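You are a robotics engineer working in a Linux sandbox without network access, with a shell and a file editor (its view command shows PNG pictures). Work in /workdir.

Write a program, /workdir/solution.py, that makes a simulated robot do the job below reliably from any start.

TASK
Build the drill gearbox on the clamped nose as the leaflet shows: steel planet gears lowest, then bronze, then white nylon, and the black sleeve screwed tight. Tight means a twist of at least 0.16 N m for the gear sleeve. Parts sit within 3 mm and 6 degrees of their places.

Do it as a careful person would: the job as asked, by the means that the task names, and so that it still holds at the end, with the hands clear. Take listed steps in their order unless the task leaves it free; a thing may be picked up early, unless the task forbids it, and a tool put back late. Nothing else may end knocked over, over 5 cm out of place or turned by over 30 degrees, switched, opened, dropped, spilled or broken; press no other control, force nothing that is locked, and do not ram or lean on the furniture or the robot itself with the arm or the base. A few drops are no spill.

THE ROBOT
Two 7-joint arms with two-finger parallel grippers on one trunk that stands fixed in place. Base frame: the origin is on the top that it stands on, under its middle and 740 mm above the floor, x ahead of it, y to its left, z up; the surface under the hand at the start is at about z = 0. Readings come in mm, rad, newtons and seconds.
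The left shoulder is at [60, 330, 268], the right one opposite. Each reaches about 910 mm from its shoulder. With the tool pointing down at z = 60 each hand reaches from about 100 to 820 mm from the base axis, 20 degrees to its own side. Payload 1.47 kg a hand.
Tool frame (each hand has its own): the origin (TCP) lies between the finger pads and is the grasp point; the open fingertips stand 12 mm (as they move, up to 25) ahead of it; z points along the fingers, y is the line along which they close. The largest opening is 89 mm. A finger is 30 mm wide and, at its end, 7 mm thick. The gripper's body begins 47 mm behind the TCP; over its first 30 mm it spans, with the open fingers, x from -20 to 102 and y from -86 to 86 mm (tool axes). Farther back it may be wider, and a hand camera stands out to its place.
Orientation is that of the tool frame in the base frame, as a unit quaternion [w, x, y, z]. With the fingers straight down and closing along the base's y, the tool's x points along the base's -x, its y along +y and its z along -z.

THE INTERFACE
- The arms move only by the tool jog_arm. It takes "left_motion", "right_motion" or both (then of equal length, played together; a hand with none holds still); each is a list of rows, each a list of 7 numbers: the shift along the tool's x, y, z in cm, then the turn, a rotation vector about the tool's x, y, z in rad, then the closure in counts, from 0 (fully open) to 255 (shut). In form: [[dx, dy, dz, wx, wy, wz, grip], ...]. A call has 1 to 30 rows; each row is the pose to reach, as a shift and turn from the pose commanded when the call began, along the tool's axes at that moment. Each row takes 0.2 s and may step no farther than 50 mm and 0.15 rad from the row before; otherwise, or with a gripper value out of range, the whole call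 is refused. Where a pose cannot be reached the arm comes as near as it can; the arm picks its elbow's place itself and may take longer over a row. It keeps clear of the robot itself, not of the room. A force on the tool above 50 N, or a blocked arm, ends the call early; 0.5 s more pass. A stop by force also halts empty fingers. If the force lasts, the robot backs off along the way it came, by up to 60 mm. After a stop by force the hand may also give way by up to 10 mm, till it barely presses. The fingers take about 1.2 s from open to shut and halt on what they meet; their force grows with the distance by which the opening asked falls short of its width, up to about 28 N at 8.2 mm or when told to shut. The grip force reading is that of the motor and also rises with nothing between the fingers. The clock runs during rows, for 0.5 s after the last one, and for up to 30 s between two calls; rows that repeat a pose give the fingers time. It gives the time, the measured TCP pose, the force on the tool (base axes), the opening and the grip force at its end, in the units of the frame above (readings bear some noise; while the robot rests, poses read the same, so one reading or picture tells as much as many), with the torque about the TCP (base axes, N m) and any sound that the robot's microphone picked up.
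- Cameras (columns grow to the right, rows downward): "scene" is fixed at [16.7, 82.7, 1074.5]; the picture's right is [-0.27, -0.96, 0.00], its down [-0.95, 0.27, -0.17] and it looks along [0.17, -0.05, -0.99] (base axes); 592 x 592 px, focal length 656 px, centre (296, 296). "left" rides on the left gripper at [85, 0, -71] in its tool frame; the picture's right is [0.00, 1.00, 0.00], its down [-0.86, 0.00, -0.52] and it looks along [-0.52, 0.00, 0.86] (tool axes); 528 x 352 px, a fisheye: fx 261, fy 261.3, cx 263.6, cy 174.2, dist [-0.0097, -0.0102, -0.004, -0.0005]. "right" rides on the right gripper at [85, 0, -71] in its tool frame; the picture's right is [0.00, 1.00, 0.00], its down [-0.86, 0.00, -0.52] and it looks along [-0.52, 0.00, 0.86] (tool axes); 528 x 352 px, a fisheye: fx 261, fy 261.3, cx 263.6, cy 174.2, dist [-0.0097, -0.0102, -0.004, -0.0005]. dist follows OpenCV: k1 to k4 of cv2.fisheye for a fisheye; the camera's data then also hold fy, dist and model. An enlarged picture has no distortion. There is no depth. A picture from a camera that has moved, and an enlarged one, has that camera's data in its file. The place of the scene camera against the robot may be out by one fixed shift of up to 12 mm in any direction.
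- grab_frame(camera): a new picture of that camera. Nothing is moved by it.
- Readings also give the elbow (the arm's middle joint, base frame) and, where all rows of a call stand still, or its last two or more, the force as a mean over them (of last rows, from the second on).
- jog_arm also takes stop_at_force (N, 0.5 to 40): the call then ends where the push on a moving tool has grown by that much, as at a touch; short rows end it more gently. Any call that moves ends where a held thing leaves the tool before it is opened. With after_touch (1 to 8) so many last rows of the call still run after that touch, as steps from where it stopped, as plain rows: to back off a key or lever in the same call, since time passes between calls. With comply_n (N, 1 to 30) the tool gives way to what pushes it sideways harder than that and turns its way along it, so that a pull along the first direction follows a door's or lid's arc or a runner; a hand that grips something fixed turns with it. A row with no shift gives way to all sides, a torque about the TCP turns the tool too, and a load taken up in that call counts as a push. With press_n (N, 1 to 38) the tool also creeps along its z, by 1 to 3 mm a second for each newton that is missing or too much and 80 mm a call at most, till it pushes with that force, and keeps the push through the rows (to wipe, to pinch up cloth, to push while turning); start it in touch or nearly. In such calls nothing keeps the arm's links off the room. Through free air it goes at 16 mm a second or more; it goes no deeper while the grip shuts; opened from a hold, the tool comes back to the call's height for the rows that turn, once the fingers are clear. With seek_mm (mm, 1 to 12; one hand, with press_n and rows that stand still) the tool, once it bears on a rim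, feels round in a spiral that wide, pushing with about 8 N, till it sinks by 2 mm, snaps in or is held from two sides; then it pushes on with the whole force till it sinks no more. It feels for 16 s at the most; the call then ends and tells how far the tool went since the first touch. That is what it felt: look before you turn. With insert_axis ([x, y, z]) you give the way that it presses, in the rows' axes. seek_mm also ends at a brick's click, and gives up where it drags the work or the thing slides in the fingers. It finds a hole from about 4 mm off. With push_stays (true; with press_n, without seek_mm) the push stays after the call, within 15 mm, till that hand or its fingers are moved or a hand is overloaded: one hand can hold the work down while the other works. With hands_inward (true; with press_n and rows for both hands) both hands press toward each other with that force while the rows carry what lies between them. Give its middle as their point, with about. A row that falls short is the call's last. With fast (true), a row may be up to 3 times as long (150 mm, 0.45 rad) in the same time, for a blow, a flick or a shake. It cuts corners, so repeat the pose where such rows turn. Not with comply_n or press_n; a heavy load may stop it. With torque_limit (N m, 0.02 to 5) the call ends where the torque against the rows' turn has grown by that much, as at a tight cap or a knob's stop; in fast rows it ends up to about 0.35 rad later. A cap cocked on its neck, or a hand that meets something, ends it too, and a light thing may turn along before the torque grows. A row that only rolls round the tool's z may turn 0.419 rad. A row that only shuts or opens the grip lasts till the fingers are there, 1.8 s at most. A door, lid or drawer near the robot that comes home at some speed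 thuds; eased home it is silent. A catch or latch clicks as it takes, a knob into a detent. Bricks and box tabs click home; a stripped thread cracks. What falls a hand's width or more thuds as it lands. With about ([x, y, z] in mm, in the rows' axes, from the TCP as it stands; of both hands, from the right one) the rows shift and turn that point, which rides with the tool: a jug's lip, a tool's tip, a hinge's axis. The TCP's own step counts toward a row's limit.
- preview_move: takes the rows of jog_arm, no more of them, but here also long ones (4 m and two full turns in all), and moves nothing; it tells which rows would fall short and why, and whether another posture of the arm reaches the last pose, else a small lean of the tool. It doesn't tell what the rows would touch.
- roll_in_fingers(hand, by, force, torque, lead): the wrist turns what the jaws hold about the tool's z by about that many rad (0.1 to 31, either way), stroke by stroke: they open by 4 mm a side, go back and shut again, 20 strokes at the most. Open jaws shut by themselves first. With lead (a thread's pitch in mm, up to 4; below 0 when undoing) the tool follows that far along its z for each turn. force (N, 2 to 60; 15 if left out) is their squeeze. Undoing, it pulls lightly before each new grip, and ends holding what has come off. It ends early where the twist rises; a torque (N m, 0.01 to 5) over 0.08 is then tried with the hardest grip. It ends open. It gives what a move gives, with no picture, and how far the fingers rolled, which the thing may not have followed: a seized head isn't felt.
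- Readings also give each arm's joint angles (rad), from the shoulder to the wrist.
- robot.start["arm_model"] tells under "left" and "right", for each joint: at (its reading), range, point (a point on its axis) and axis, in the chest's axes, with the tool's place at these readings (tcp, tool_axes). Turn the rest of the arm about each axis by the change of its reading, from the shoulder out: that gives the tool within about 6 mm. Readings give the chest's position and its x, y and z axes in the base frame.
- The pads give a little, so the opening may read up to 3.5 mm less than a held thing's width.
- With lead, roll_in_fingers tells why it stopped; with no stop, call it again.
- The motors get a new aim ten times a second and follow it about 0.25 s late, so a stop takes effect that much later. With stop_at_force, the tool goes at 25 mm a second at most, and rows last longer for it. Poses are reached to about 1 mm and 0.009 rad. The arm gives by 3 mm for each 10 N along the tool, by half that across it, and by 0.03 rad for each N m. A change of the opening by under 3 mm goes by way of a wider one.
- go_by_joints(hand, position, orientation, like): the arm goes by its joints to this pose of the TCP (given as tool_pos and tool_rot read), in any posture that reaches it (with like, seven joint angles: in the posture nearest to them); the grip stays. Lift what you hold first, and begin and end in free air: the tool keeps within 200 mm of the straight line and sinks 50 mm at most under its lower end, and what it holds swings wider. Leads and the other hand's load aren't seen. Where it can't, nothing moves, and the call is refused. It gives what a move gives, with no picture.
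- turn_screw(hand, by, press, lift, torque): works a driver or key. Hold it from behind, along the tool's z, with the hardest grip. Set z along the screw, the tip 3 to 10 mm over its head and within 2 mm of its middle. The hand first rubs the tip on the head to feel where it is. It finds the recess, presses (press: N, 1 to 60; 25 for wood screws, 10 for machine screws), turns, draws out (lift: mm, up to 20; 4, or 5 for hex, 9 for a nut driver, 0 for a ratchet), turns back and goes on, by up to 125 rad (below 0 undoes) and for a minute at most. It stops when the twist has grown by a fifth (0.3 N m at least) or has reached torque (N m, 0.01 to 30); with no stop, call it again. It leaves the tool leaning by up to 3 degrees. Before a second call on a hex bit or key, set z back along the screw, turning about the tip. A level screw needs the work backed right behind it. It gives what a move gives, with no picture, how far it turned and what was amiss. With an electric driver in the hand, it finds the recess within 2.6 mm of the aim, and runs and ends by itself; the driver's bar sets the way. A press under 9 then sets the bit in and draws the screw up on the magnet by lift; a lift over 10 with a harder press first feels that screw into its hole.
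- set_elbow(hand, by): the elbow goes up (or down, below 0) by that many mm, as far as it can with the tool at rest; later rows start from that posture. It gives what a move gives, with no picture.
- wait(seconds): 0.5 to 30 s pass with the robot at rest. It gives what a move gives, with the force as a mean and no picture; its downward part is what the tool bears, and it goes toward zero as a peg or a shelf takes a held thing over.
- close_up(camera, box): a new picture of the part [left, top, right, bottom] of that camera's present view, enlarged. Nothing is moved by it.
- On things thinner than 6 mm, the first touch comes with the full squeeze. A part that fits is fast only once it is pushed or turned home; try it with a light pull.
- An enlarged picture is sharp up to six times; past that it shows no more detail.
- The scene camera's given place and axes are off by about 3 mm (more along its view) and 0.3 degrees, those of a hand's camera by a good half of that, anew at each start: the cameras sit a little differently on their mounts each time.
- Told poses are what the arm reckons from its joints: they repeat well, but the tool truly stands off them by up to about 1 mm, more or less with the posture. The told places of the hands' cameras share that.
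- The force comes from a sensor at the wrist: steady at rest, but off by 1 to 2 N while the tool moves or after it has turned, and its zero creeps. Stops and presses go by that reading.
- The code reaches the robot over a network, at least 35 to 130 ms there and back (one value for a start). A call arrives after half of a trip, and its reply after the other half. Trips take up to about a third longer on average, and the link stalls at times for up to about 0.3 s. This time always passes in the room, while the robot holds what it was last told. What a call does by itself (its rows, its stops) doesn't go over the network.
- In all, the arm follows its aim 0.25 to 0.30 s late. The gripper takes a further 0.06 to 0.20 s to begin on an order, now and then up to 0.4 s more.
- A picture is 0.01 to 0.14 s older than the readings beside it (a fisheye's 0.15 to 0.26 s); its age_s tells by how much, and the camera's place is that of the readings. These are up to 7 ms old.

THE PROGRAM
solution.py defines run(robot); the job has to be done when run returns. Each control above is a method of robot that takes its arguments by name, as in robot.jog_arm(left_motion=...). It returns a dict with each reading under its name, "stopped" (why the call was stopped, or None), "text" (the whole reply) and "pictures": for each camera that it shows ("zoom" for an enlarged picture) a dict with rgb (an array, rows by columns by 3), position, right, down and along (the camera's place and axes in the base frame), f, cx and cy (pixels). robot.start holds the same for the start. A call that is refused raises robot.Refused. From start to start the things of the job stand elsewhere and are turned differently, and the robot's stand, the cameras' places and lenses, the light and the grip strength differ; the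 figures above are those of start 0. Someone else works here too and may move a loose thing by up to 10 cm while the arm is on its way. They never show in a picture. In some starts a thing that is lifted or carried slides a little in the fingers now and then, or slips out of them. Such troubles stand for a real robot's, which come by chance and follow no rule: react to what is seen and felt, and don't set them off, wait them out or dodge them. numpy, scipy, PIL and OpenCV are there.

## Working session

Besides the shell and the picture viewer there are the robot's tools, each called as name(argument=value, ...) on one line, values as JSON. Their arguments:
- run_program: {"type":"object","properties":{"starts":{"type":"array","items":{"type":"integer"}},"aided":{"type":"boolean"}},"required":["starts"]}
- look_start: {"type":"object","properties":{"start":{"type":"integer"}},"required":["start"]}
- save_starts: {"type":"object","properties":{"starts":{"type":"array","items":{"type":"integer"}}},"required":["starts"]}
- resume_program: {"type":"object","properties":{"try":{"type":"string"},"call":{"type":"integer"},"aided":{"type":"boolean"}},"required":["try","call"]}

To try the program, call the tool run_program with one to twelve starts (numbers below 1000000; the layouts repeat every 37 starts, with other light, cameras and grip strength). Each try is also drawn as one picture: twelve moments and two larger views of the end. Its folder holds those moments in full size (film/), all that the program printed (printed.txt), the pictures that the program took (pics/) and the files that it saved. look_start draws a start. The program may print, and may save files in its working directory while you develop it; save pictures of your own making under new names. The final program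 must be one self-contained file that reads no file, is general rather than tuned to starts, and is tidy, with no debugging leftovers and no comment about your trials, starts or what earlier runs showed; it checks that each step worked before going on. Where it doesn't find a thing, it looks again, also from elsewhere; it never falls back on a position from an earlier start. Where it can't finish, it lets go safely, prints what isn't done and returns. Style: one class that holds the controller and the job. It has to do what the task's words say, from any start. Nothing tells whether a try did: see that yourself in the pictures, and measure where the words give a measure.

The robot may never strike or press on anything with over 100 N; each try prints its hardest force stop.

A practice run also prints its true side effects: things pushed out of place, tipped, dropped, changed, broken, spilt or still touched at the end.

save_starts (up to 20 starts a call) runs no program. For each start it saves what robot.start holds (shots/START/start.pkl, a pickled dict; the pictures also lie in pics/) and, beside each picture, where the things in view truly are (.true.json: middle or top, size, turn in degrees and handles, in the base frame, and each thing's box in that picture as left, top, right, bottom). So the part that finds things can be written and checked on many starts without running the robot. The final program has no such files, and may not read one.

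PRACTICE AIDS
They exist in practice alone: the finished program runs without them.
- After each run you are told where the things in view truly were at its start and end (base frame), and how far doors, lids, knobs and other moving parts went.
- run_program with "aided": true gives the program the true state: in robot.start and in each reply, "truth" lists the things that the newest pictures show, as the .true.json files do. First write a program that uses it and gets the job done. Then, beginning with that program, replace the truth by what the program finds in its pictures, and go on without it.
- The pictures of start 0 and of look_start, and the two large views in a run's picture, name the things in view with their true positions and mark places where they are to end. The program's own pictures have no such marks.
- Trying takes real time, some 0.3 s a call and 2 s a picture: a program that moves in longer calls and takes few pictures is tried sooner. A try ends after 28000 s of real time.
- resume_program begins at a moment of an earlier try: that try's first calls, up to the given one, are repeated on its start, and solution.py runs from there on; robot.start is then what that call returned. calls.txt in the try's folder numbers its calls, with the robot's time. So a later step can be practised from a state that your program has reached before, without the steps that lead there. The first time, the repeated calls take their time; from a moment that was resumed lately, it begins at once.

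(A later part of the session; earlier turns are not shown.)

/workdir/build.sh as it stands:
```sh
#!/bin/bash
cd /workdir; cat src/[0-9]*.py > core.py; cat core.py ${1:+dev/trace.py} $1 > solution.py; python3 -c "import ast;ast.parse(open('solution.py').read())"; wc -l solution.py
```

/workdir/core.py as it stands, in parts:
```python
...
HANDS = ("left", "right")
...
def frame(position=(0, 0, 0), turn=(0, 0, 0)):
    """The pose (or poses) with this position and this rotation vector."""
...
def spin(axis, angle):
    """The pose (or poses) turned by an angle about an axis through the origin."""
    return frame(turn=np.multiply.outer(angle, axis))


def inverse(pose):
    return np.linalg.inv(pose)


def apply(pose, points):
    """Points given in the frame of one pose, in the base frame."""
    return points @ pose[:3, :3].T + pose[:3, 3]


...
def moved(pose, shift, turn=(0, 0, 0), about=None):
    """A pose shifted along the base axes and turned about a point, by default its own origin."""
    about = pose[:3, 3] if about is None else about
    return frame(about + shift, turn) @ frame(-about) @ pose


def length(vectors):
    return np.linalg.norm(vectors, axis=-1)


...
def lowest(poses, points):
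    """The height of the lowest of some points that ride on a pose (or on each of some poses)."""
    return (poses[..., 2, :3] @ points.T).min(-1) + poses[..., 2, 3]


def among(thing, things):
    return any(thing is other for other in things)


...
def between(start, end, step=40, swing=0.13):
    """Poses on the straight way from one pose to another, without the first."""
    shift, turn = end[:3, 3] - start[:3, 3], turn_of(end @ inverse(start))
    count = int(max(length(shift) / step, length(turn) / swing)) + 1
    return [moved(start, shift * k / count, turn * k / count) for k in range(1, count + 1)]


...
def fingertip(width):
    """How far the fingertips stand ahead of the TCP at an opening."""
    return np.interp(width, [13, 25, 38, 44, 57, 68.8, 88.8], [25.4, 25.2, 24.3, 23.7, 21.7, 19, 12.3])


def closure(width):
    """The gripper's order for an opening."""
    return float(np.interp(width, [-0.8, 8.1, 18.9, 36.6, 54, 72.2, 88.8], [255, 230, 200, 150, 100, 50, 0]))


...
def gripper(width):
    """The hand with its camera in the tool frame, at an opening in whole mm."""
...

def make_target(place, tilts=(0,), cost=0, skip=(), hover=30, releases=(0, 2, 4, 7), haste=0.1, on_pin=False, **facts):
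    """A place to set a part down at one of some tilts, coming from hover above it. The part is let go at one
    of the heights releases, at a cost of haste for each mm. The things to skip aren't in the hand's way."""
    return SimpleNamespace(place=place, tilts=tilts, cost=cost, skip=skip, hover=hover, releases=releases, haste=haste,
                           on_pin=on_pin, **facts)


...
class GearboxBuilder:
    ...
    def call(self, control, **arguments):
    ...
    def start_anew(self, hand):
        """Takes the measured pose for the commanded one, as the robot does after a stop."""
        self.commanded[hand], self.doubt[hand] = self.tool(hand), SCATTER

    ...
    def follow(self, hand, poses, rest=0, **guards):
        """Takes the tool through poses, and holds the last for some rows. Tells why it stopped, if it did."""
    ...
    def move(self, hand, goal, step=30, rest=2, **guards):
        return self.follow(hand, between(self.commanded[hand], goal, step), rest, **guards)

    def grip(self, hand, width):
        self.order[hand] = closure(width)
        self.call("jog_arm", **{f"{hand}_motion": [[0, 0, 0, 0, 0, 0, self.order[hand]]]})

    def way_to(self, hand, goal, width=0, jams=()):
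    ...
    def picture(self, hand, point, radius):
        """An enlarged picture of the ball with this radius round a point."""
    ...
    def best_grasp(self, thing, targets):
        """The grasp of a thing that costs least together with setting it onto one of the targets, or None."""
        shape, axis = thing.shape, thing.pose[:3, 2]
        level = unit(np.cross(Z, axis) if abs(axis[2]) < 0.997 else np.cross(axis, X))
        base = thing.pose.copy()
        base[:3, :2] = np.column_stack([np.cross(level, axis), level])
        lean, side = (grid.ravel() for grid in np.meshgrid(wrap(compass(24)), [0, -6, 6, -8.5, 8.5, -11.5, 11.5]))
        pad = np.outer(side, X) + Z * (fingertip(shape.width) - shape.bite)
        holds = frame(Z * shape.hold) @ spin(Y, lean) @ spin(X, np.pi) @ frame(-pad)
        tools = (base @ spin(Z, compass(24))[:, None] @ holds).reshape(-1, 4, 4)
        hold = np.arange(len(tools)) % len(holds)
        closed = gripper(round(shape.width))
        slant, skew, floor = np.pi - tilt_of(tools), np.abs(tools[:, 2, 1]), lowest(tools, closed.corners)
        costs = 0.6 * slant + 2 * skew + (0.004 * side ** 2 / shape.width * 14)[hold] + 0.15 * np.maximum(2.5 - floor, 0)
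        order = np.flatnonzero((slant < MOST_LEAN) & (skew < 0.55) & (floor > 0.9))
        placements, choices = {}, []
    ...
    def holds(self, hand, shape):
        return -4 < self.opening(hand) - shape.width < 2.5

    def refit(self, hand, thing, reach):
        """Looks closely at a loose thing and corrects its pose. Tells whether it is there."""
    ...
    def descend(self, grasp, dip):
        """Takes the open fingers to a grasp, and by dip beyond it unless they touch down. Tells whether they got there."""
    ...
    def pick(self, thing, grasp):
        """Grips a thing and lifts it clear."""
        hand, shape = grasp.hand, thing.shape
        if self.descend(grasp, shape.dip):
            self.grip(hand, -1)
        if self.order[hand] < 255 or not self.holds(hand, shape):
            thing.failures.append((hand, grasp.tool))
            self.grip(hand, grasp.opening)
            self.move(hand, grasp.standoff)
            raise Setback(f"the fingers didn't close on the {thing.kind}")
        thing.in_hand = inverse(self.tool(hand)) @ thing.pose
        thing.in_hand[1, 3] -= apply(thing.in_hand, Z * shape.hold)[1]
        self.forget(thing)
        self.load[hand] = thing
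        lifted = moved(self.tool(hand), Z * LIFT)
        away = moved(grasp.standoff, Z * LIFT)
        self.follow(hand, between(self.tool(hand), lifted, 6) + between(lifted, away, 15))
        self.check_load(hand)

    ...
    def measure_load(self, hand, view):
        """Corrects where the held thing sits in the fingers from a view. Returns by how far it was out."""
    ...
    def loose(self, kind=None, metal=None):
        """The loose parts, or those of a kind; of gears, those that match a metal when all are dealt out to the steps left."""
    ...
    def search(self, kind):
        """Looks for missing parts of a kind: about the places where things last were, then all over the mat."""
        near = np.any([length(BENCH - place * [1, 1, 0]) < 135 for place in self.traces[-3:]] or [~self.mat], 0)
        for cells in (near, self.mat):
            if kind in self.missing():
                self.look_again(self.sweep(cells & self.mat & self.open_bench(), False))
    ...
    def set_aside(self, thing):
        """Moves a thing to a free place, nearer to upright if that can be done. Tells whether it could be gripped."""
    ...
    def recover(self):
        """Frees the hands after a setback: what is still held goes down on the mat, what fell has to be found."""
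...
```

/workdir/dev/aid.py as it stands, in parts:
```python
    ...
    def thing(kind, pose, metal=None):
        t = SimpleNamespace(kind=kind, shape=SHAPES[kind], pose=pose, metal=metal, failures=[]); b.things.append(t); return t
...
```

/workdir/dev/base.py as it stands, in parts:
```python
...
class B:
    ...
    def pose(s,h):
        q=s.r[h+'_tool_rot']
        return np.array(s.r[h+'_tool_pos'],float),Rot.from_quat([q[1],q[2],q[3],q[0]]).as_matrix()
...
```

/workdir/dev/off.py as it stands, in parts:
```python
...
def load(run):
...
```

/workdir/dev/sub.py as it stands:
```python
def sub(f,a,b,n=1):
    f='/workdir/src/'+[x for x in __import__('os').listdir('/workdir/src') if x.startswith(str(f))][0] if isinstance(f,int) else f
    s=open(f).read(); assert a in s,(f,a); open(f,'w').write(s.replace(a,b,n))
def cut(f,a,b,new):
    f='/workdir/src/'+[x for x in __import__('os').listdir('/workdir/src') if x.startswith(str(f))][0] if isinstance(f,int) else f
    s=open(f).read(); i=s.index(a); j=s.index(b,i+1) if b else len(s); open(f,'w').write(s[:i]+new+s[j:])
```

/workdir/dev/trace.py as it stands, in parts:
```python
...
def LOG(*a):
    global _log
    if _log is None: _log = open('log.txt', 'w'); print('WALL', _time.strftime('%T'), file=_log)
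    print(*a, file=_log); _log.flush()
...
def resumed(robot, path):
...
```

```bash
cd /workdir; grep -v '^  #' $(ls -d runs/* | tail -1)/log.txt | grep -v refit | cut -c1-170
```

```text
WALL 13:51:13
TRY 0.3 14 3 0 pressed [ 0.1 -2.4  5.1] [-0.   -0.06 -0.03] shut 0.0 [ 0.  -0.1 -0.1] [0.01 0.   0.  ] lifted 0.0
TRY 0.3 14 3 0.01 pressed [-0.4 -0.2  0.1] [-0.03  0.04 -0.  ] shut 0.0 [-0.5 -0.2  0.5] [-0.02  0.02  0.  ] lifted 0.0
TRY 0.3 14 3 -0.01 pressed [ 0.2 -0.4  0.1] [0.05 0.04 0.  ] shut 0.0 [-1.4  0.6  4.1] [0.04 0.   0.02] lifted 0.0
TRY 0.3 12 3 0 pressed [ 0.2 -2.3  5.3] [ 0.05 -0.09 -0.05] shut 0.0 [ 0.1 -0.9  1.8] [-0.    0.01 -0.01] lifted 0.0
TRY 0.3 14 6 0.01 pressed [ 0.  -3.   6.7] [-0.14 -0.08 -0.  ] shut 0.0 [ 2.2 -2.6 11.1] [-0.08 -0.04 -0.05] lifted 0.0
TRY 0.3 14 1 0 pressed [-0.2 -0.5  0.7] [-0.   -0.01 -0.  ] shut 11.5 [ 4.6 -3.2 12.6] [-0.19  0.02 -0.11] lifted 0.0
TRY 0.15 14 3 0 pressed [ 0.1 -2.3  4.8] [ 0.02 -0.1  -0.01] shut 0.0 [-0.5 -0.1  1. ] [-0.08 -0.02 -0.01] lifted 0.0
TRY 0.15 11 3 0.01 pressed [ 0.3  0.2 -0.1] [ 0.01 -0.06 -0.01] shut 0.0 [ 0.8 -1.3  4.7] [-0.03 -0.03 -0.02] lifted 0.0
TRY 0.5 14 3 0.01 pressed [-0.4 -1.   3.7] [-0.12  0.03 -0.05] shut 0.0 [ 0.1 -0.6  1.2] [-0.03  0.03 -0.01] lifted 0.0
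TRY 0.5 14 6 -0.01 pressed [ 0.2 -0.4  7.3] [0.15 0.01 0.  ] shut 0.0 [ 0.  -0.7  0.4] [ 0.04  0.05 -0.  ] lifted 0.0
TRY 0.5 12 3 0 pressed [ 0.1  0.  -0.5] [0.   0.02 0.  ] shut 0.0 [-0.2 -0.3 -0.3] [0.   0.04 0.  ] lifted 0.0
TRY -0.3 -14 3 0 pressed [ 0.3 -0.1 -0.5] [ 0.03 -0.   -0.  ] shut 0.0 [ 0.1 -0.2 -0.2] [ 0.03  0.01 -0.  ] lifted 0.0
TRY 0.3 16 3 0 pressed [ 0.2 -1.1  3.9] [-0.14 -0.04 -0.01] shut 0.0 [-0.1 -0.8  1.2] [ 0.    0.01 -0.01] lifted 0.0
TRY 0.7 14 3 0 pressed [ 0.  -0.1  0. ] [0.   0.01 0.01] shut 0.0 [-0.2 -0.2 -0.1] [-0.02  0.05  0.01] lifted 0.0
TRY 0.7 14 3 0.01 pressed [ 0.2  0.  -0.3] [0.01 0.01 0.  ] shut 0.0 [-0.1  0.1 -0.1] [-0.03  0.    0.01] lifted 0.0
TRY 0.3 14 6 -0.01 pressed [-0.3  0.   6.8] [ 0.05 -0.03  0.03] shut 0.0 [ 0.  -0.3  1. ] [-0.05  0.02 -0.02] lifted 0.0
TRY 0.5 14 3 0 pressed [-0.4 -0.2 -0.2] [-0.03  0.05  0.  ] shut 0.0 [-0.9  0.1  3.2] [ 0.04 -0.    0.02] lifted 0.0
TRY 0.5 16 3 0 pressed [ 0.1 -1.3  4.4] [-0.07 -0.03 -0.01] shut 41.2 [ 0.2 -1.4  6.1] [-0.04  0.01 -0.02] lifted 41.2
held washer [-15.6 -1.3 23.6|tilt 151.5 yaw 70] 0.89
   expected [-15.3 0.0 22.5|tilt 151.9 yaw 70]
```

```bash
cd /workdir && sed -n 2,40p runs/059_start87/log.txt | cut -c1-150; tail -14 runs/059_start87/log.txt | cut -c1-150
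```

```text
  #1 jog_ r n8 1.6s [104.4 106.2 57.5|tilt 17.4 yaw 46] F [0.2, -0.1, -0.5] Tz 0.01 w 49.9 0.0 q3 0.41 q6 0.35 
refit washer [106.9 109.1 0.1|tilt 0.0 yaw 0] -> [106.4 108.6 -0.0|tilt 0.3 yaw 2] 0.91
  #3 jog_ r n3 1.0s [111.0 112.5 30.2|tilt 17.2 yaw 46] F [0.0, -0.3, -0.3] Tz 0.0 w 49.9 0.1 q3 0.34 q6 0.32 
  #4 jog_ r n7 1.6s [111.0 113.2 25.7|tilt 17.2 yaw 46] F [0.1, -2.4, 5.1] Tz 0.03 w 50.5 0.7 q3 0.33 q6 0.31 
  #5 jog_ r n1 2.1s [112.8 113.6 28.0|tilt 17.2 yaw 46] F [0.0, -0.1, -0.1] Tz 0.0 w 0.0 22.3 q3 0.34 q6 0.32 ['stopped in row 1 : the held thing left
  #6 jog_ r n4 1.1s [112.8 113.5 39.7|tilt 17.3 yaw 46] F [-0.4, 0.0, -0.1] Tz -0.01 w 0.0 22.4 q3 0.37 q6 0.33 
  #7 jog_ r n4 1.0s [112.4 113.5 100.2|tilt 17.3 yaw 46] F [0.1, 0.1, 0.0] Tz 0.0 w 0.0 22.1 q3 0.48 q6 0.43 
TRY 0.3 14 3 0 pressed [ 0.1 -2.4  5.1] [-0.   -0.06 -0.03] shut 0.0 [ 0.  -0.1 -0.1] [0.01 0.   0.  ] lifted 0.0
  #8 jog_ r n1 1.1s [112.4 113.6 100.1|tilt 17.3 yaw 46] F [0.1, -0.1, 0.0] Tz 0.0 w 49.9 0.1 q3 0.48 q6 0.43 
  #9 jog_ r n5 1.1s [106.6 106.2 61.8|tilt 17.3 yaw 57] F [-0.1, -0.2, 0.0] Tz 0.01 w 49.9 0.0 q3 0.44 q6 0.26 
refit washer [106.4 108.6 -0.0|tilt 0.3 yaw 2] -> [104.5 110.4 0.0|tilt 0.3 yaw 2] 0.90
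  #11 jog_ r n4 1.1s [109.6 115.6 33.2|tilt 17.3 yaw 57] F [0.0, -0.5, -0.4] Tz 0.02 w 49.9 0.0 q3 0.35 q6 0.23 
  #12 jog_ r n7 1.6s [110.0 116.3 26.2|tilt 17.3 yaw 57] F [-0.4, -0.2, 0.1] Tz -0.01 w 49.9 0.0 q3 0.32 q6 0.22 
  #13 jog_ r n1 1.5s [111.2 116.2 29.0|tilt 17.5 yaw 57] F [-0.5, -0.2, 0.5] Tz -0.01 w 0.0 21.4 q3 0.33 q6 0.22 ['stopped in row 1 : the held thing l
  #14 jog_ r n4 1.2s [110.8 116.7 42.5|tilt 17.7 yaw 57] F [-0.1, -0.3, -0.3] Tz 0.0 w 0.0 21.5 q3 0.37 q6 0.24 
  #15 jog_ r n3 0.7s [110.3 116.4 101.9|tilt 17.6 yaw 57] F [-0.3, -0.3, -0.1] Tz 0.0 w 0.0 21.5 q3 0.54 q6 0.35 
TRY 0.3 14 3 0.01 pressed [-0.4 -0.2  0.1] [-0.03  0.04 -0.  ] shut 0.0 [-0.5 -0.2  0.5] [-0.02  0.02  0.  ] lifted 0.0
  #16 jog_ r n1 0.9s [110.3 116.6 101.8|tilt 17.6 yaw 57] F [-0.1, -0.6, -0.3] Tz 0.01 w 50.5 0.1 q3 0.54 q6 0.35 
  #17 jog_ r n5 1.1s [105.0 108.7 63.6|tilt 17.7 yaw 69] F [0.0, -0.5, -0.1] Tz 0.01 w 50.5 0.1 q3 0.49 q6 0.22 
refit washer [104.5 110.4 0.0|tilt 0.3 yaw 2] -> [93.8 118.3 -0.0|tilt 0.2 yaw 0] 0.88
  #19 jog_ r n4 1.0s [98.2 125.0 34.4|tilt 17.6 yaw 69] F [0.3, -0.3, -0.7] Tz 0.02 w 50.5 0.0 q3 0.37 q6 0.21 
  #20 jog_ r n7 1.3s [97.9 125.2 27.2|tilt 17.6 yaw 69] F [0.2, -0.4, 0.1] Tz 0.01 w 50.5 0.0 q3 0.34 q6 0.20 
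  #21 jog_ r n1 1.6s [97.5 126.3 28.8|tilt 17.3 yaw 69] F [-1.4, 0.6, 4.1] Tz -0.01 w 0.0 21.8 q3 0.36 q6 0.20 
  #22 jog_ r n4 1.2s [97.3 124.3 32.3|tilt 17.3 yaw 69] F [-0.2, 0.1, -0.3] Tz -0.01 w 0.0 15.9 q3 0.37 q6 0.21 ['stopped in row 4 : the held thing le
  #23 jog_ r n4 1.0s [96.0 124.4 96.5|tilt 17.3 yaw 69] F [-0.1, 0.1, -0.7] Tz 0.0 w 0.0 15.4 q3 0.61 q6 0.32 
TRY 0.3 14 3 -0.01 pressed [ 0.2 -0.4  0.1] [0.05 0.04 0.  ] shut 0.0 [-1.4  0.6  4.1] [0.04 0.   0.02] lifted 0.0
  #24 jog_ r n1 1.0s [96.1 124.5 96.4|tilt 17.3 yaw 69] F [0.0, 0.0, -0.5] Tz 0.0 w 49.6 0.0 q3 0.61 q6 0.32 
  #25 jog_ r n7 1.4s [90.4 113.9 57.5|tilt 17.3 yaw 46] F [0.3, -0.3, -0.7] Tz 0.02 w 49.6 0.0 q3 0.49 q6 0.39 
refit washer [93.8 118.3 -0.0|tilt 0.2 yaw 0] -> [110.2 112.7 0.1|tilt 0.4 yaw 1] 0.76
  #27 jog_ r n4 1.0s [113.5 116.0 29.9|tilt 17.3 yaw 46] F [-0.1, -0.4, -0.1] Tz 0.01 w 49.6 0.1 q3 0.41 q6 0.34 
  #28 jog_ r n7 1.3s [113.2 116.3 25.8|tilt 17.2 yaw 46] F [0.2, -2.3, 5.3] Tz 0.06 w 49.9 1.4 q3 0.40 q6 0.33 
  #29 jog_ r n1 2.6s [114.7 118.1 28.5|tilt 17.3 yaw 46] F [0.1, -0.9, 1.8] Tz 0.01 w 0.0 22.5 q3 0.40 q6 0.34 ['stopped in row 1 : the held thing lef
  #30 jog_ r n4 1.3s [114.6 117.6 40.5|tilt 17.2 yaw 46] F [0.2, -0.2, -0.1] Tz 0.02 w 0.0 22.1 q3 0.43 q6 0.35 
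  #31 jog_ r n4 1.0s [113.9 117.4 100.3|tilt 17.4 yaw 46] F [0.0, -0.2, -0.5] Tz 0.0 w 0.0 22.6 q3 0.56 q6 0.44 
TRY 0.3 12 3 0 pressed [ 0.2 -2.3  5.3] [ 0.05 -0.09 -0.05] shut 0.0 [ 0.1 -0.9  1.8] [-0.    0.01 -0.01] lifted 0.0
  #32 jog_ r n1 1.2s [113.9 117.5 100.2|tilt 17.4 yaw 46] F [0.0, -0.3, -0.5] Tz 0.01 w 49.9 0.0 q3 0.56 q6 0.44 
  #33 jog_ r n5 1.2s [110.0 111.0 61.7|tilt 17.1 yaw 57] F [-0.4, 0.1, -0.2] Tz -0.02 w 49.9 0.0 q3 0.51 q6 0.28 
refit washer [110.2 112.7 0.1|tilt 0.4 yaw 1] -> [106.5 117.5 0.0|tilt 0.3 yaw -0] 0.88
  #35 jog_ r n4 1.0s [111.7 123.7 33.2|tilt 17.1 yaw 57] F [0.0, 0.0, -0.4] Tz 0.01 w 49.9 0.1 q3 0.41 q6 0.26 
TRY 0.5 14 3 0 pressed [-0.4 -0.2 -0.2] [-0.03  0.05  0.  ] shut 0.0 [-0.9  0.1  3.2] [ 0.04 -0.    0.02] lifted 0.0
  #136 jog_ r n1 0.9s [70.7 139.8 97.2|tilt 28.3 yaw 57] F [-0.4, -0.1, -0.4] Tz -0.03 w 49.9 0.1 q3 1.72 q6 1.73 
  #137 jog_ r n5 1.1s [64.8 126.9 56.0|tilt 28.3 yaw 69] F [-0.1, -0.2, -0.1] Tz -0.01 w 49.9 0.1 q3 1.58 q6 1.57 
refit washer [70.1 139.3 0.0|tilt 0.5 yaw 0] -> [74.2 136.7 0.1|tilt 0.5 yaw 1] 0.70
  #139 jog_ r n3 0.7s [75.4 138.8 30.6|tilt 28.9 yaw 69] F [-0.2, 0.1, 0.0] Tz -0.01 w 49.9 0.1 q3 1.50 q6 1.51 
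  #140 jog_ r n7 1.1s [74.9 139.0 26.1|tilt 28.6 yaw 69] F [0.1, -1.3, 4.4] Tz -0.02 w 50.5 0.7 q3 1.49 q6 1.50 
  #141 jog_ r n1 1.0s [74.6 139.3 27.1|tilt 28.8 yaw 69] F [0.2, -1.4, 6.1] Tz 0.0 w 41.2 24.8 q3 1.49 q6 1.50 
  #142 jog_ r n4 1.2s [76.0 138.9 36.4|tilt 28.7 yaw 69] F [-0.4, -0.2, -0.4] Tz -0.03 w 41.2 24.5 q3 1.52 q6 1.51 
  #143 jog_ r n4 1.1s [75.7 138.8 96.7|tilt 28.7 yaw 69] F [0.2, -0.2, -0.2] Tz 0.01 w 41.2 24.3 q3 1.70 q6 1.60 
TRY 0.5 16 3 0 pressed [ 0.1 -1.3  4.4] [-0.07 -0.03 -0.01] shut 41.2 [ 0.2 -1.4  6.1] [-0.04  0.01 -0.02] lifted 41.2
held washer [-15.6 -1.3 23.6|tilt 151.5 yaw 70] 0.89
   expected [-15.3 0.0 22.5|tilt 151.9 yaw 70]
  #145 jog_ r n4 1.3s [75.4 138.6 28.3|tilt 28.9 yaw 69] F [-0.5, -0.1, 0.0] Tz -0.03 w 41.2 23.9 q3 1.50 q6 1.51 
  #146 jog_ r n1 0.7s [75.4 138.6 28.4|tilt 28.9 yaw 69] F [-0.5, 0.1, 0.0] Tz -0.04 w 49.9 0.1 q3 1.50 q6 1.51 
```

```bash
cd /workdir && cat > dev/p1.py <<'EOF'
def run(robot):
    b = resumed(robot,'053_start87/s00'); b.working={'right'}; h='right'
    w=b.loose('washer')[0]; w.pose=frame([106.9,109.1,0.1])
    def T(): 
        r=b.readings; R=b.tool(h)[:3,:3]; return np.round(r[h+'_wrist_force'],1), np.round(R.T@r[h+'_wrist_torque'],2)
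    opening=50
    V=[(lean,side,press,sq) for sq in (2,4.6) for lean,side in ((0,0),(.15,14),(.3,15),(.5,16),(.5,18)) for press in (8,20)]
    for k,(lean,side,press,sq) in enumerate(V):
        b.order[h]=closure(opening)
        def base():
            tool=frame(w.pose[:3,3]*[1,1,0])@spin(Z,.8+.2*(k%3))@spin(X,np.pi)@spin(Y,lean)@frame(X*side-Z*fingertip(44))
            tool[2,3]-=lowest(tool,gripper(opening).corners); return tool
        b.move(h,base()@frame(-Z*33),rest=3); b.move(h,base()@frame(-Z*33),rest=3); b.refit(h,w,14)
        tool=base()
        b.move(h,moved(tool,Z*1),step=15,rest=2)
        b.call('jog_arm',right_motion=[[0]*6+[closure(x)] for x in [opening]*8+[44-sq]*6],press_n=press,insert_axis=(-tool[2,:3]).tolist()); b.order[h]=closure(44-sq); b.start_anew(h)
        o=b.opening(h),b.readings['right_finger_force']; t2=T()
        b.follow(h,between(b.commanded[h],moved(tool,Z*10),4)+between(moved(tool,Z*10),moved(tool,Z*70),30),rest=2); LOG('TRY',lean,side,press,sq,'shut',o,*t2,'lifted',b.opening(h),b.readings['right_finger_force'])
        if b.readings['right_finger_force']>2:
            w.in_hand=inverse(tool)@w.pose; b.load[h]=w
            try: b.measure_load(h,b.picture(h,apply(b.tool(h),w.in_hand[:3,3]),35))
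            except Setback as e: LOG(e)
            b.load[h]=None
            b.move(h,moved(tool,Z*2),rest=1)
        b.grip(h,opening)
EOF
./build.sh dev/p1.py
```

```text
2123 solution.py
```

resume_program(try="057_start87", call=185)

```text
start 87: the program ran to its end; ended at 587 s after 153 calls; force stops 2, the hardest at 50 N; side effects: none; picture: runs/060_start87/film.png
truly, at the start (base frame, mm): output spindle middle [210.0, 96.0, 27.0], turned 33.0 degrees; steel planet gear middle [23.0, -141.0, 5.0], turned 39.0 degrees; steel planet gear middle [161.0, -45.0, 5.0], turned -10.0 degrees; steel planet gear middle [284.0, 22.0, 5.0], turned -108.0 degrees; planet carrier middle [106.0, -127.0, 11.0], turned 77.0 degrees; bronze planet gear middle [82.0, -79.0, 5.0], turned 33.0 degrees; bronze planet gear middle [452.0, 140.0, 5.0], turned -105.0 degrees; bronze planet gear middle [44.0, -103.0, 5.0], turned 90.0 degrees; planet carrier middle [409.0, -99.0, 11.0], turned 158.0 degrees; nylon planet gear middle [280.0, 178.0, 5.0], turned 162.0 degrees; nylon planet gear middle [154.0, -10.0, 5.0], turned 139.0 degrees; nylon planet gear middle [323.0, -128.0, 5.0], turned -121.0 degrees; ring gear middle [340.0, 36.0, 22.0], turned -17.0 degrees; thrust washer middle [325.0, -213.0, 27.0], turned 85.0 degrees; drill motor middle [314.0, -377.0, 35.0], turned 19.0 degrees; gear sleeve middle [380.0, 192.0, 29.0], turned 75.0 degrees
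truly, at the end (base frame, mm): output spindle middle [210.0, 96.0, 27.0], turned 33.0 degrees; steel planet gear middle [161.0, -45.0, 5.0], turned -10.0 degrees; steel planet gear middle [284.0, 22.0, 5.0], turned -108.0 degrees; planet carrier middle [106.0, -127.0, 11.0], turned 77.0 degrees; bronze planet gear middle [452.0, 140.0, 5.0], turned -105.0 degrees; planet carrier middle [409.0, -99.0, 11.0], turned 158.0 degrees; nylon planet gear middle [280.0, 178.0, 5.0], turned 162.0 degrees; nylon planet gear middle [154.0, -10.0, 5.0], turned 139.0 degrees; nylon planet gear middle [323.0, -128.0, 5.0], turned -121.0 degrees; ring gear middle [340.0, 36.0, 22.0], turned -17.0 degrees; thrust washer middle [98.0, 111.0, 1.0], turned 149.0 degrees; drill motor middle [314.0, -377.0, 35.0], turned 19.0 degrees; gear sleeve middle [380.0, 192.0, 29.0], turned 75.0 degrees; link plate middle [145.0, 660.0, 7.0], turned -86.0 degrees; battery shell middle [150.0, 825.0, 27.0], turned -90.0 degrees; wooden parts board middle [321.0, -252.0, 28.0], turned -95.0 degrees
```

```bash
cd /workdir; R=$(ls -d runs/* | tail -1); grep -v '^  #' $R/log.txt | grep -v refit | cut -c1-170; sed -n 2,9p $R/log.txt | cut -c1-400
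```

```text
WALL 13:55:08
TRY 0 0 8 2 shut (42.8, 1.2) [-2.3  0.3  7.3] [ 0.01 -0.12  0.02] lifted 41.9 0.2
TRY 0 0 20 2 shut (43.7, 4.8) [-4.  -6.  20.9] [ 0.12 -0.2  -0.05] lifted 41.9 0.1
TRY 0.15 14 8 2 shut (42.8, 3.8) [-0.6 -2.6 10.1] [-0.07 -0.16  0.04] lifted 41.5 0.1
TRY 0.15 14 20 2 shut (44.0, 5.7) [-2.2 -6.1 20.1] [-0.06 -0.33 -0.13] lifted 41.9 0.0
TRY 0.3 15 8 2 shut (41.5, 0.0) [ 0.  -0.4 -0.5] [0.02 0.07 0.01] lifted 41.5 0.1
TRY 0.3 15 20 2 shut (43.7, 5.4) [-3.2 -5.7 21.1] [ 0.03 -0.28 -0.1 ] lifted 41.5 0.0
TRY 0.5 16 8 2 shut (42.5, 1.6) [-3.  -0.6  8. ] [ 0.02 -0.03  0.03] lifted 41.5 0.0
TRY 0.5 16 20 2 shut (43.7, 7.2) [-3.5 -5.4 20.9] [-0.01 -0.17 -0.03] lifted 41.2 0.0
TRY 0.5 18 8 2 shut (41.9, 4.2) [-1.9 -2.   8.1] [-0.07 -0.03  0.02] lifted 41.9 4.2
held washer [-17.9 -1.3 22.0|tilt 151.9 yaw 66] 0.88
TRY 0.5 18 20 2 shut (43.7, 5.9) [-3.  -3.6 19.4] [-0.13 -0.16 -0.04] lifted 41.5 0.0
TRY 0 0 8 4.6 shut (42.5, 9.1) [-0.8  0.3  5.5] [ 0.06  0.01 -0.01] lifted 38.8 0.1
TRY 0 0 20 4.6 shut (41.9, 8.2) [-0.9 -5.3 18.8] [ 0.03 -0.25 -0.02] lifted 41.9 6.9
held washer [-0.9 -1.6 23.0|tilt 179.7 yaw 63] 0.83
TRY 0.15 14 8 4.6 shut (41.9, 4.8) [ 0.1 -2.4  9.6] [ 0.   -0.1  -0.02] lifted 39.7 0.0
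TRY 0.15 14 20 4.6 shut (42.8, 9.6) [-1.8 -4.7 20.2] [-0.16 -0.41 -0.1 ] lifted 38.8 0.0
TRY 0.3 15 8 4.6 shut (41.5, 6.5) [-2.7 -0.6  6.4] [-0.09 -0.01  0.02] lifted 41.5 6.3
held washer [-15.2 -1.1 22.9|tilt 162.9 yaw 66] 0.87
TRY 0.3 15 20 4.6 shut (41.5, 8.3) [-1.8 -4.6 20.3] [-0.13 -0.28  0.  ] lifted 41.5 6.6
held washer [-15.6 -1.4 23.1|tilt 162.8 yaw 43] 0.91
TRY 0.5 16 8 4.6 shut (42.5, 7.5) [-0.9 -1.2  8.2] [-0.04 -0.05  0.  ] lifted 39.1 0.0
TRY 0.5 16 20 4.6 shut (41.9, 8.5) [-2.2 -6.  20.5] [-0.07 -0.16  0.01] lifted 41.9 6.9
held washer [-16.8 -1.1 22.8|tilt 151.3 yaw 65] 0.89
TRY 0.5 18 8 4.6 shut (41.5, 5.1) [ 0.6 -3.1  8.8] [-0.11 -0.04 -0.07] lifted 41.5 4.0
held washer [-17.9 -1.6 22.0|tilt 151.7 yaw 43] 0.93
TRY 0.5 18 20 4.6 shut (42.5, 6.6) [ 0.8 -3.8 14.5] [-0.12 -0.11 -0.04] lifted 39.1 0.0
  #1 jog_ r n7 1.0s [107.2 108.4 56.2|tilt 0.3 yaw 46] F [0.2, -0.2, -0.7] Tz 0.0 w 49.9 0.0 q3 0.57 q6 0.61 
  #2 jog_ r n4 0.8s [107.2 108.3 56.2|tilt 0.3 yaw 46] F [0.1, -0.3, -0.3] Tz 0.0 w 49.9 0.0 q3 0.57 q6 0.60 
refit washer [106.9 109.1 0.1|tilt 0.0 yaw 0] -> [106.7 108.8 0.2|tilt 0.3 yaw 2] 0.96
  #4 jog_ r n5 0.9s [106.6 108.6 23.4|tilt 0.1 yaw 46] F [-0.1, 0.0, -0.5] Tz 0.0 w 49.9 0.1 q3 0.51 q6 0.52 
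  #5 jog_ r n14 1.9s [105.4 110.6 23.6|tilt 0.1 yaw 46] F [-2.3, 0.3, 7.3] Tz -0.02 w 42.8 1.2 q3 0.51 q6 0.53 
  #6 jog_ r n8 1.0s [107.1 106.5 87.5|tilt 0.0 yaw 45] F [-0.3, -0.1, -0.2] Tz 0.01 w 41.9 0.2 q3 0.61 q6 0.68 
TRY 0 0 8 2 shut (42.8, 1.2) [-2.3  0.3  7.3] [ 0.01 -0.12  0.02] lifted 41.9 0.2
  #7 jog_ r n1 0.4s [107.1 106.5 87.5|tilt 0.0 yaw 46] F [-0.1, -0.2, -0.1] Tz -0.01 w 49.9 0.1 q3 0.61 q6 0.68 
```

```bash
cd /workdir && grep -n -B3 -A2 "stopped" runs/060_start87/log.txt | cut -c1-330
```

```text
12-refit washer [106.7 108.8 0.2|tilt 0.3 yaw 2] -> [106.0 108.9 0.2|tilt 0.2 yaw 4] 0.95
13-  #11 jog_ r n5 0.7s [106.0 108.3 22.5|tilt 0.1 yaw 57] F [-0.3, -0.1, -0.3] Tz 0.0 w 49.9 0.0 q3 0.54 q6 0.53 
14-  #12 jog_ r n14 2.3s [104.3 110.7 23.3|tilt 0.0 yaw 57] F [-4.0, -6.0, 20.9] Tz 0.05 w 43.7 4.8 q3 0.54 q6 0.53 
15:  #13 jog_ r n8 1.0s [108.7 107.7 34.4|tilt 0.3 yaw 57] F [-0.4, 2.0, 1.8] Tz -0.01 w 41.9 0.1 q3 0.56 q6 0.55 ['stopped in row 5 : the held thing left the tool']
16-TRY 0 0 20 2 shut (43.7, 4.8) [-4.  -6.  20.9] [ 0.12 -0.2  -0.05] lifted 41.9 0.1
17-  #14 jog_ r n1 0.5s [108.5 105.8 31.7|tilt 0.3 yaw 57] F [0.0, -0.6, -0.2] Tz 0.0 w 49.9 0.1 q3 0.56 q6 0.55 
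--
20-refit washer [106.0 108.9 0.2|tilt 0.2 yaw 4] -> [106.8 107.3 0.2|tilt 0.2 yaw 5] 0.83
21-  #18 jog_ r n5 0.8s [109.7 116.4 24.9|tilt 8.8 yaw 69] F [0.2, 0.0, 0.4] Tz -0.01 w 49.9 0.1 q3 0.49 q6 0.34 
22-  #19 jog_ r n14 2.5s [110.4 117.4 25.4|tilt 8.6 yaw 69] F [-0.6, -2.6, 10.1] Tz -0.05 w 42.8 3.8 q3 0.50 q6 0.34 
23:  #20 jog_ r n8 0.8s [110.2 114.8 26.7|tilt 8.6 yaw 69] F [0.2, -0.2, 0.0] Tz 0.01 w 41.5 0.1 q3 0.50 q6 0.34 ['stopped in row 4 : the held thing left the tool']
24-TRY 0.15 14 8 2 shut (42.8, 3.8) [-0.6 -2.6 10.1] [-0.07 -0.16  0.04] lifted 41.5 0.1
25-  #21 jog_ r n1 0.6s [110.2 114.6 26.2|tilt 8.6 yaw 69] F [-0.2, -0.2, 0.0] Tz 0.0 w 49.6 0.1 q3 0.50 q6 0.34 
--
28-refit washer [106.8 107.3 0.2|tilt 0.2 yaw 5] -> [105.4 107.6 0.2|tilt 0.3 yaw 3] 0.93
29-  #25 jog_ r n5 1.0s [112.3 114.8 25.5|tilt 8.3 yaw 46] F [0.2, -0.2, -0.1] Tz 0.01 w 49.6 0.1 q3 0.41 q6 0.39 
30-  #26 jog_ r n14 2.5s [110.8 117.3 25.1|tilt 8.3 yaw 46] F [-2.2, -6.1, 20.1] Tz 0.12 w 44.0 5.7 q3 0.41 q6 0.40 
31:  #27 jog_ r n8 1.0s [112.3 115.9 25.9|tilt 8.5 yaw 46] F [-0.7, 0.2, 0.7] Tz -0.01 w 41.9 0.0 q3 0.41 q6 0.39 ['stopped in row 4 : the held thing left the tool']
32-TRY 0.15 14 20 2 shut (44.0, 5.7) [-2.2 -6.1 20.1] [-0.06 -0.33 -0.13] lifted 41.9 0.0
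33-  #28 jog_ r n1 0.6s [112.5 115.8 25.8|tilt 8.5 yaw 46] F [-0.1, -0.2, -0.4] Tz 0.0 w 49.9 0.0 q3 0.41 q6 0.39 
--
35-  #30 jog_ r n4 0.6s [104.3 105.2 57.6|tilt 17.0 yaw 58] F [0.0, -0.2, -0.3] Tz 0.01 w 49.9 0.0 q3 0.39 q6 0.27 
36-refit washer [105.4 107.6 0.2|tilt 0.3 yaw 3] -> [104.1 109.2 0.1|tilt 0.3 yaw 5] 0.89
37-  #32 jog_ r n5 0.7s [107.6 115.0 26.3|tilt 17.0 yaw 58] F [-0.4, -0.4, -0.2] Tz 0.0 w 49.9 0.1 q3 0.29 q6 0.23 
38:  #33 jog_ r n14 1.9s [107.0 116.9 28.2|tilt 17.2 yaw 57] F [0.0, -0.4, -0.5] Tz 0.0 w 41.5 0.0 q3 0.29 q6 0.24 ['stopped in row 13 : the held thing left the tool']
39-  #34 jog_ r n8 1.0s [107.8 115.2 96.5|tilt 17.3 yaw 57] F [-0.1, -0.1, -0.3] Tz -0.01 w 41.5 0.1 q3 0.48 q6 0.35 
40-TRY 0.3 15 8 2 shut (41.5, 0.0) [ 0.  -0.4 -0.5] [0.02 0.07 0.01] lifted 41.5 0.1
--
44-refit washer [104.1 109.2 0.1|tilt 0.3 yaw 5] -> [102.6 112.3 -0.1|tilt 0.3 yaw 5] 0.86
45-  #39 jog_ r n5 0.8s [105.3 119.1 27.7|tilt 17.2 yaw 69] F [-0.3, 0.3, -0.1] Tz -0.01 w 49.6 0.0 q3 0.29 q6 0.15 
46-  #40 jog_ r n14 2.4s [102.7 120.8 26.9|tilt 17.2 yaw 69] F [-3.2, -5.7, 21.1] Tz 0.11 w 43.7 5.4 q3 0.29 q6 0.16 
47:  #41 jog_ r n8 1.0s [108.0 117.9 29.0|tilt 17.1 yaw 68] F [0.0, -0.2, 0.6] Tz 0.0 w 41.5 0.0 q3 0.30 q6 0.16 ['stopped in row 5 : the held thing left the tool']
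48-TRY 0.3 15 20 2 shut (43.7, 5.4) [-3.2 -5.7 21.1] [ 0.03 -0.28 -0.1 ] lifted 41.5 0.0
49-  #42 jog_ r n1 0.4s [108.1 117.1 28.4|tilt 17.0 yaw 68] F [-0.3, -0.2, -0.3] Tz -0.01 w 49.6 0.2 q3 0.30 q6 0.16 
--
60-refit washer [103.8 110.8 -0.1|tilt 0.4 yaw 5] -> [105.1 110.0 0.0|tilt 0.3 yaw 6] 1.00
61-  #53 jog_ r n5 0.8s [107.1 111.1 26.8|tilt 28.7 yaw 57] F [0.0, -0.2, -0.4] Tz 0.0 w 50.5 0.1 q3 0.13 q6 0.22 
62-  #54 jog_ r n14 2.3s [104.7 112.7 27.6|tilt 28.8 yaw 57] F [-3.5, -5.4, 20.9] Tz 0.02 w 43.7 7.2 q3 0.14 q6 0.23 
63:  #55 jog_ r n8 0.9s [108.5 110.1 30.6|tilt 28.6 yaw 57] F [0.2, -0.2, 0.3] Tz 0.02 w 41.2 0.0 q3 0.13 q6 0.22 ['stopped in row 5 : the held thing left the tool']
64-TRY 0.5 16 20 2 shut (43.7, 7.2) [-3.5 -5.4 20.9] [-0.01 -0.17 -0.03] lifted 41.2 0.0
65-  #56 jog_ r n1 0.5s [108.4 109.2 29.5|tilt 28.4 yaw 57] F [-0.2, 0.0, -0.2] Tz 0.0 w 49.9 0.0 q3 0.13 q6 0.22 
--
78-refit washer [108.4 110.0 0.2|tilt 0.3 yaw 5] -> [106.9 110.1 -0.1|tilt 0.4 yaw 6] 0.98
79-  #69 jog_ r n5 0.8s [110.0 113.3 27.3|tilt 28.9 yaw 46] F [0.1, -0.3, 0.1] Tz 0.01 w 50.5 0.1 q3 0.18 q6 0.35 
80-  #70 jog_ r n14 2.2s [108.0 115.3 27.4|tilt 29.0 yaw 46] F [-3.0, -3.6, 19.4] Tz -0.03 w 43.7 5.9 q3 0.18 q6 0.35 
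81:  #71 jog_ r n8 0.9s [112.8 111.9 34.3|tilt 28.7 yaw 46] F [0.7, 1.0, 1.4] Tz 0.01 w 41.5 0.0 q3 0.19 q6 0.34 ['stopped in row 5 : the held thing left the tool']
82-TRY 0.5 18 20 2 shut (43.7, 5.9) [-3.  -3.6 19.4] [-0.13 -0.16 -0.04] lifted 41.5 0.0
83-  #72 jog_ r n1 0.4s [112.7 110.5 32.0|tilt 28.4 yaw 46] F [-0.1, -0.3, -0.2] Tz 0.01 w 49.6 0.1 q3 0.19 q6 0.34 
--
86-refit washer [106.9 110.1 -0.1|tilt 0.4 yaw 6] -> [108.7 109.1 0.2|tilt 0.1 yaw 7] 0.90
87-  #76 jog_ r n5 0.9s [109.0 108.1 22.8|tilt 0.2 yaw 57] F [0.2, -0.5, -0.2] Tz 0.0 w 49.6 0.2 q3 0.51 q6 0.53 
88-  #77 jog_ r n14 2.1s [107.9 110.2 23.6|tilt 0.2 yaw 57] F [-0.8, 0.3, 5.5] Tz 0.01 w 42.5 9.1 q3 0.51 q6 0.53 
89:  #78 jog_ r n8 0.7s [109.5 107.2 25.6|tilt 0.4 yaw 57] F [-0.3, -0.7, 2.3] Tz 0.02 w 38.8 0.1 q3 0.51 q6 0.53 ['stopped in row 4 : the held thing left the tool']
90-TRY 0 0 8 4.6 shut (42.5, 9.1) [-0.8  0.3  5.5] [ 0.06  0.01 -0.01] lifted 38.8 0.1
91-  #79 jog_ r n1 0.7s [109.5 107.1 25.5|tilt 0.4 yaw 57] F [0.0, -0.1, -0.1] Tz 0.0 w 49.6 0.1 q3 0.51 q6 0.54 
--
112-refit washer [106.1 109.2 0.2|tilt 0.3 yaw 4] -> [106.3 109.4 0.2|tilt 0.2 yaw 4] 0.88
113-  #99 jog_ r n5 0.8s [111.9 117.7 24.8|tilt 8.6 yaw 57] F [-0.1, 0.2, 0.1] Tz 0.0 w 49.6 0.0 q3 0.41 q6 0.36 
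114-  #100 jog_ r n14 2.5s [110.9 119.6 25.5|tilt 8.5 yaw 57] F [-1.8, -4.7, 20.2] Tz 0.08 w 42.8 9.6 q3 0.41 q6 0.36 
115:  #101 jog_ r n8 0.9s [112.7 116.1 28.4|tilt 8.6 yaw 57] F [0.0, 0.1, 0.3] Tz -0.01 w 38.8 0.0 q3 0.42 q6 0.36 ['stopped in row 5 : the held thing left the tool']
116-TRY 0.15 14 20 4.6 shut (42.8, 9.6) [-1.8 -4.7 20.2] [-0.16 -0.41 -0.1 ] lifted 38.8 0.0
117-  #102 jog_ r n1 0.4s [112.8 115.7 27.9|tilt 8.5 yaw 57] F [0.2, 0.0, -0.2] Tz 0.0 w 49.9 0.0 q3 0.42 q6 0.36 
--
133-  #117 jog_ r n8 1.3s [111.6 111.5 87.6|tilt 16.9 yaw 45] F [0.1, -0.5, -0.7] Tz 0.01 w 41.5 6.6 q3 0.39 q6 0.41 
134-TRY 0.3 15 20 4.6 shut (41.5, 8.3) [-1.8 -4.6 20.3] [-0.13 -0.28  0.  ] lifted 41.5 6.6
135-held washer [-15.6 -1.4 23.1|tilt 162.8 yaw 43] 0.91
136:  #119 jog_ r n4 0.9s [110.8 112.8 27.4|tilt 16.9 yaw 46] F [1.0, -0.9, 1.7] Tz 0.03 w 41.5 5.4 q3 0.28 q6 0.31 ['stops so far: 1, the hardest at 50 N', 'stopped in row 4 : the force on the tool passed its limit at 50 N (the readings are from after the stop)']
137-  #120 jog_ r n1 0.6s [110.8 112.8 27.3|tilt 16.8 yaw 46] F [0.6, -0.1, 0.0] Tz 0.02 w 49.9 0.0 q3 0.28 q6 0.31 ['stops so far: 1, the hardest at 50 N']
138-  #121 jog_ r n6 0.7s [98.4 98.0 55.5|tilt 28.4 yaw 57] F [-0.5, 0.0, -0.1] Tz -0.03 w 49.9 0.1 q3 0.18 q6 0.22 ['stops so far: 1, the hardest at 50 N']
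--
140-refit washer [105.2 108.8 0.1|tilt 0.3 yaw 4] -> [103.9 107.4 0.1|tilt 0.3 yaw 4] 0.97
141-  #124 jog_ r n5 0.8s [104.9 109.7 27.0|tilt 28.5 yaw 57] F [0.0, 0.1, 0.2] Tz -0.01 w 49.9 0.1 q3 0.17 q6 0.23 ['stops so far: 1, the hardest at 50 N']
142-  #125 jog_ r n14 2.3s [104.2 110.9 27.9|tilt 28.7 yaw 57] F [-0.9, -1.2, 8.2] Tz -0.02 w 42.5 7.5 q3 0.18 q6 0.23 ['stops so far: 1, the hardest at 50 N']
143:  #126 jog_ r n8 0.8s [105.4 108.6 29.6|tilt 28.5 yaw 57] F [-0.3, 0.0, 0.8] Tz -0.03 w 39.1 0.0 q3 0.18 q6 0.23 ['stops so far: 1, the hardest at 50 N', 'stopped in row 4 : the held thing left the tool']
144-TRY 0.5 16 8 4.6 shut (42.5, 7.5) [-0.9 -1.2  8.2] [-0.04 -0.05  0.  ] lifted 39.1 0.0
145-  #127 jog_ r n1 0.6s [105.4 108.7 29.6|tilt 28.5 yaw 57] F [0.0, 0.1, 0.1] Tz -0.01 w 49.9 0.0 q3 0.18 q6 0.23 ['stops so far: 1, the hardest at 50 N']
--
151-  #133 jog_ r n8 1.6s [104.1 110.7 89.6|tilt 28.5 yaw 69] F [-0.3, -0.1, -0.2] Tz -0.02 w 41.9 6.9 q3 0.18 q6 0.08 ['stops so far: 1, the hardest at 50 N']
152-TRY 0.5 16 20 4.6 shut (41.9, 8.5) [-2.2 -6.  20.5] [-0.07 -0.16  0.01] lifted 41.9 6.9
153-held washer [-16.8 -1.1 22.8|tilt 151.3 yaw 65] 0.89
154:  #135 jog_ r n4 1.0s [103.7 111.9 28.0|tilt 28.3 yaw 69] F [0.2, -0.2, 0.5] Tz 0.02 w 41.9 7.1 q3 0.19 q6 0.13 ['stops so far: 2, the hardest at 50 N', 'stopped in row 4 : the force on the tool passed its limit at 50 N (the readings are from after the stop)']
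155-  #136 jog_ r n1 0.6s [103.6 111.9 27.9|tilt 28.3 yaw 69] F [-0.1, 0.1, 0.1] Tz -0.01 w 49.9 0.0 q3 0.19 q6 0.13 ['stops so far: 2, the hardest at 50 N']
156-  #137 jog_ r n7 1.3s [95.0 100.6 56.0|tilt 28.8 yaw 46] F [-0.2, -0.1, -0.4] Tz -0.03 w 49.9 0.1 q3 -0.90 q6 0.21 ['stops so far: 2, the hardest at 50 N']
--
168-refit washer [100.9 109.5 0.0|tilt 0.1 yaw 6] -> [98.6 109.9 0.2|tilt 0.0 yaw 7] 1.00
169-  #149 jog_ r n5 0.9s [100.8 113.9 28.0|tilt 28.6 yaw 57] F [0.1, -0.3, -0.3] Tz 0.02 w 49.9 0.1 q3 -0.99 q6 -0.13 ['stops so far: 2, the hardest at 50 N']
170-  #150 jog_ r n14 2.6s [102.3 113.3 28.3|tilt 28.8 yaw 57] F [0.8, -3.8, 14.5] Tz -0.02 w 42.5 6.6 q3 -0.92 q6 -0.09 ['stops so far: 2, the hardest at 50 N']
171:  #151 jog_ r n8 0.9s [99.9 113.1 32.2|tilt 28.1 yaw 58] F [-0.5, 0.5, -1.0] Tz -0.05 w 39.1 0.0 q3 -0.88 q6 -0.04 ['stops so far: 2, the hardest at 50 N', 'stopped in row 5 : the held thing left the tool']
172-TRY 0.5 18 20 4.6 shut (42.5, 6.6) [ 0.8 -3.8 14.5] [-0.12 -0.11 -0.04] lifted 39.1 0.0
173-  #152 jog_ r n1 0.7s [99.6 113.5 32.2|tilt 28.2 yaw 58] F [0.0, 0.0, -0.2] Tz 0.01 w 49.9 0.1 q3 -0.88 q6 -0.04 ['stops so far: 2, the hardest at 50 N']
```

```bash
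cd /workdir && cat > dev/ed.py <<'EOF'
from sub import *
sub(5,'''def make_target(''','''def lies_flat(thing):
    """Whether a thing is the washer, with no room under its rim. Only the pads' corners get hold of it then,
    and a hard squeeze makes it pop out."""
    return thing.kind == "washer" and thing.pose[2, 3] < 20 and abs(thing.pose[2, 2]) > 0.99


def make_target(''')
sub(7,'''        pad = np.outer(side, X)''','''        if lies_flat(thing):
            lean, side = np.outer([0.3, 15], [-1, 1])
        pad = np.outer(side, X)''')
sub(7,'''        if self.descend(grasp, shape.dip):
            self.grip(hand, -1)
        if self.order[hand] < 255 or not self.holds(hand, shape):
''','''        reached = self.descend(grasp, shape.dip + 3 * lies_flat(thing))
        if reached:
            self.grip(hand, shape.width - 5 if lies_flat(thing) else -1)
        if not (reached and self.holds(hand, shape)):
''')
sub(6,'''        self.call("jog_arm", **{f"{hand}_motion": [[0, 0, 0, 0, 0, 0, self.order[hand]]]})
''','''        if self.call("jog_arm", **{f"{hand}_motion": [[0, 0, 0, 0, 0, 0, self.order[hand]]]})["stopped"]:
            self.start_anew(hand)
''')
EOF
./py ed.py; cat > dev/p1.py <<'EOF'
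def run(robot):
    b = resumed(robot,'053_start87/s00'); b.working={'right'}; h='right'
    w=b.loose('washer')[0]; w.pose=frame([106.9,109.1,0.1])
    for k in range(12):
        try:
            if not among(w,b.things): b.things.append(w); b.load={h:None for h in HANDS}
            w.pose=frame(w.pose[:3,3]*[1,1,0]); w.failures=[(h,t) for h,t in w.failures][-2:]
            LOG('RESULT',b.set_aside(w))
        except Setback as e:
            LOG('RESULT',e)
            if 'slipped' in str(e) and length((b.tool(h)-w.pose)[:2,3])>50: b.recover(); b.search('washer'); w=b.loose('washer')[0]
EOF
./build.sh dev/p1.py
```

```text
2119 solution.py
```

resume_program(try="057_start87", call=185)

```text
start 87: the program ran to its end; ended at 531 s after 146 calls; force stops 0; side effects: none; picture: runs/061_start87/film.png
truly, at the start (base frame, mm): output spindle middle [210.0, 96.0, 27.0], turned 33.0 degrees; steel planet gear middle [23.0, -141.0, 5.0], turned 39.0 degrees; steel planet gear middle [161.0, -45.0, 5.0], turned -10.0 degrees; steel planet gear middle [284.0, 22.0, 5.0], turned -108.0 degrees; planet carrier middle [106.0, -127.0, 11.0], turned 77.0 degrees; bronze planet gear middle [82.0, -79.0, 5.0], turned 33.0 degrees; bronze planet gear middle [452.0, 140.0, 5.0], turned -105.0 degrees; bronze planet gear middle [44.0, -103.0, 5.0], turned 90.0 degrees; planet carrier middle [409.0, -99.0, 11.0], turned 158.0 degrees; nylon planet gear middle [280.0, 178.0, 5.0], turned 162.0 degrees; nylon planet gear middle [154.0, -10.0, 5.0], turned 139.0 degrees; nylon planet gear middle [323.0, -128.0, 5.0], turned -121.0 degrees; ring gear middle [340.0, 36.0, 22.0], turned -17.0 degrees; thrust washer middle [325.0, -213.0, 27.0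], turned 85.0 degrees; drill motor middle [314.0, -377.0, 35.0], turned 19.0 degrees; gear sleeve middle [380.0, 192.0, 29.0], turned 75.0 degrees
truly, at the end (base frame, mm): output spindle middle [210.0, 96.0, 27.0], turned 33.0 degrees; steel planet gear middle [161.0, -45.0, 5.0], turned -10.0 degrees; steel planet gear middle [284.0, 22.0, 5.0], turned -108.0 degrees; planet carrier middle [106.0, -127.0, 11.0], turned 77.0 degrees; bronze planet gear middle [82.0, -79.0, 5.0], turned 33.0 degrees; bronze planet gear middle [452.0, 140.0, 5.0], turned -105.0 degrees; planet carrier middle [409.0, -99.0, 11.0], turned 158.0 degrees; nylon planet gear middle [280.0, 178.0, 5.0], turned 162.0 degrees; nylon planet gear middle [154.0, -10.0, 5.0], turned 139.0 degrees; nylon planet gear middle [323.0, -128.0, 5.0], turned -121.0 degrees; ring gear middle [340.0, 36.0, 22.0], turned -17.0 degrees; thrust washer middle [136.0, 70.0, 1.0], turned 144.0 degrees; drill motor middle [314.0, -377.0, 35.0], turned 19.0 degrees; gear sleeve middle [380.0, 192.0, 29.0], turned 75.0 degrees; link plate middle [145.0, 660.0, 7.0], turned -86.0 degrees; wooden parts board middle [321.0, -252.0, 28.0], turned -95.0 degrees
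```

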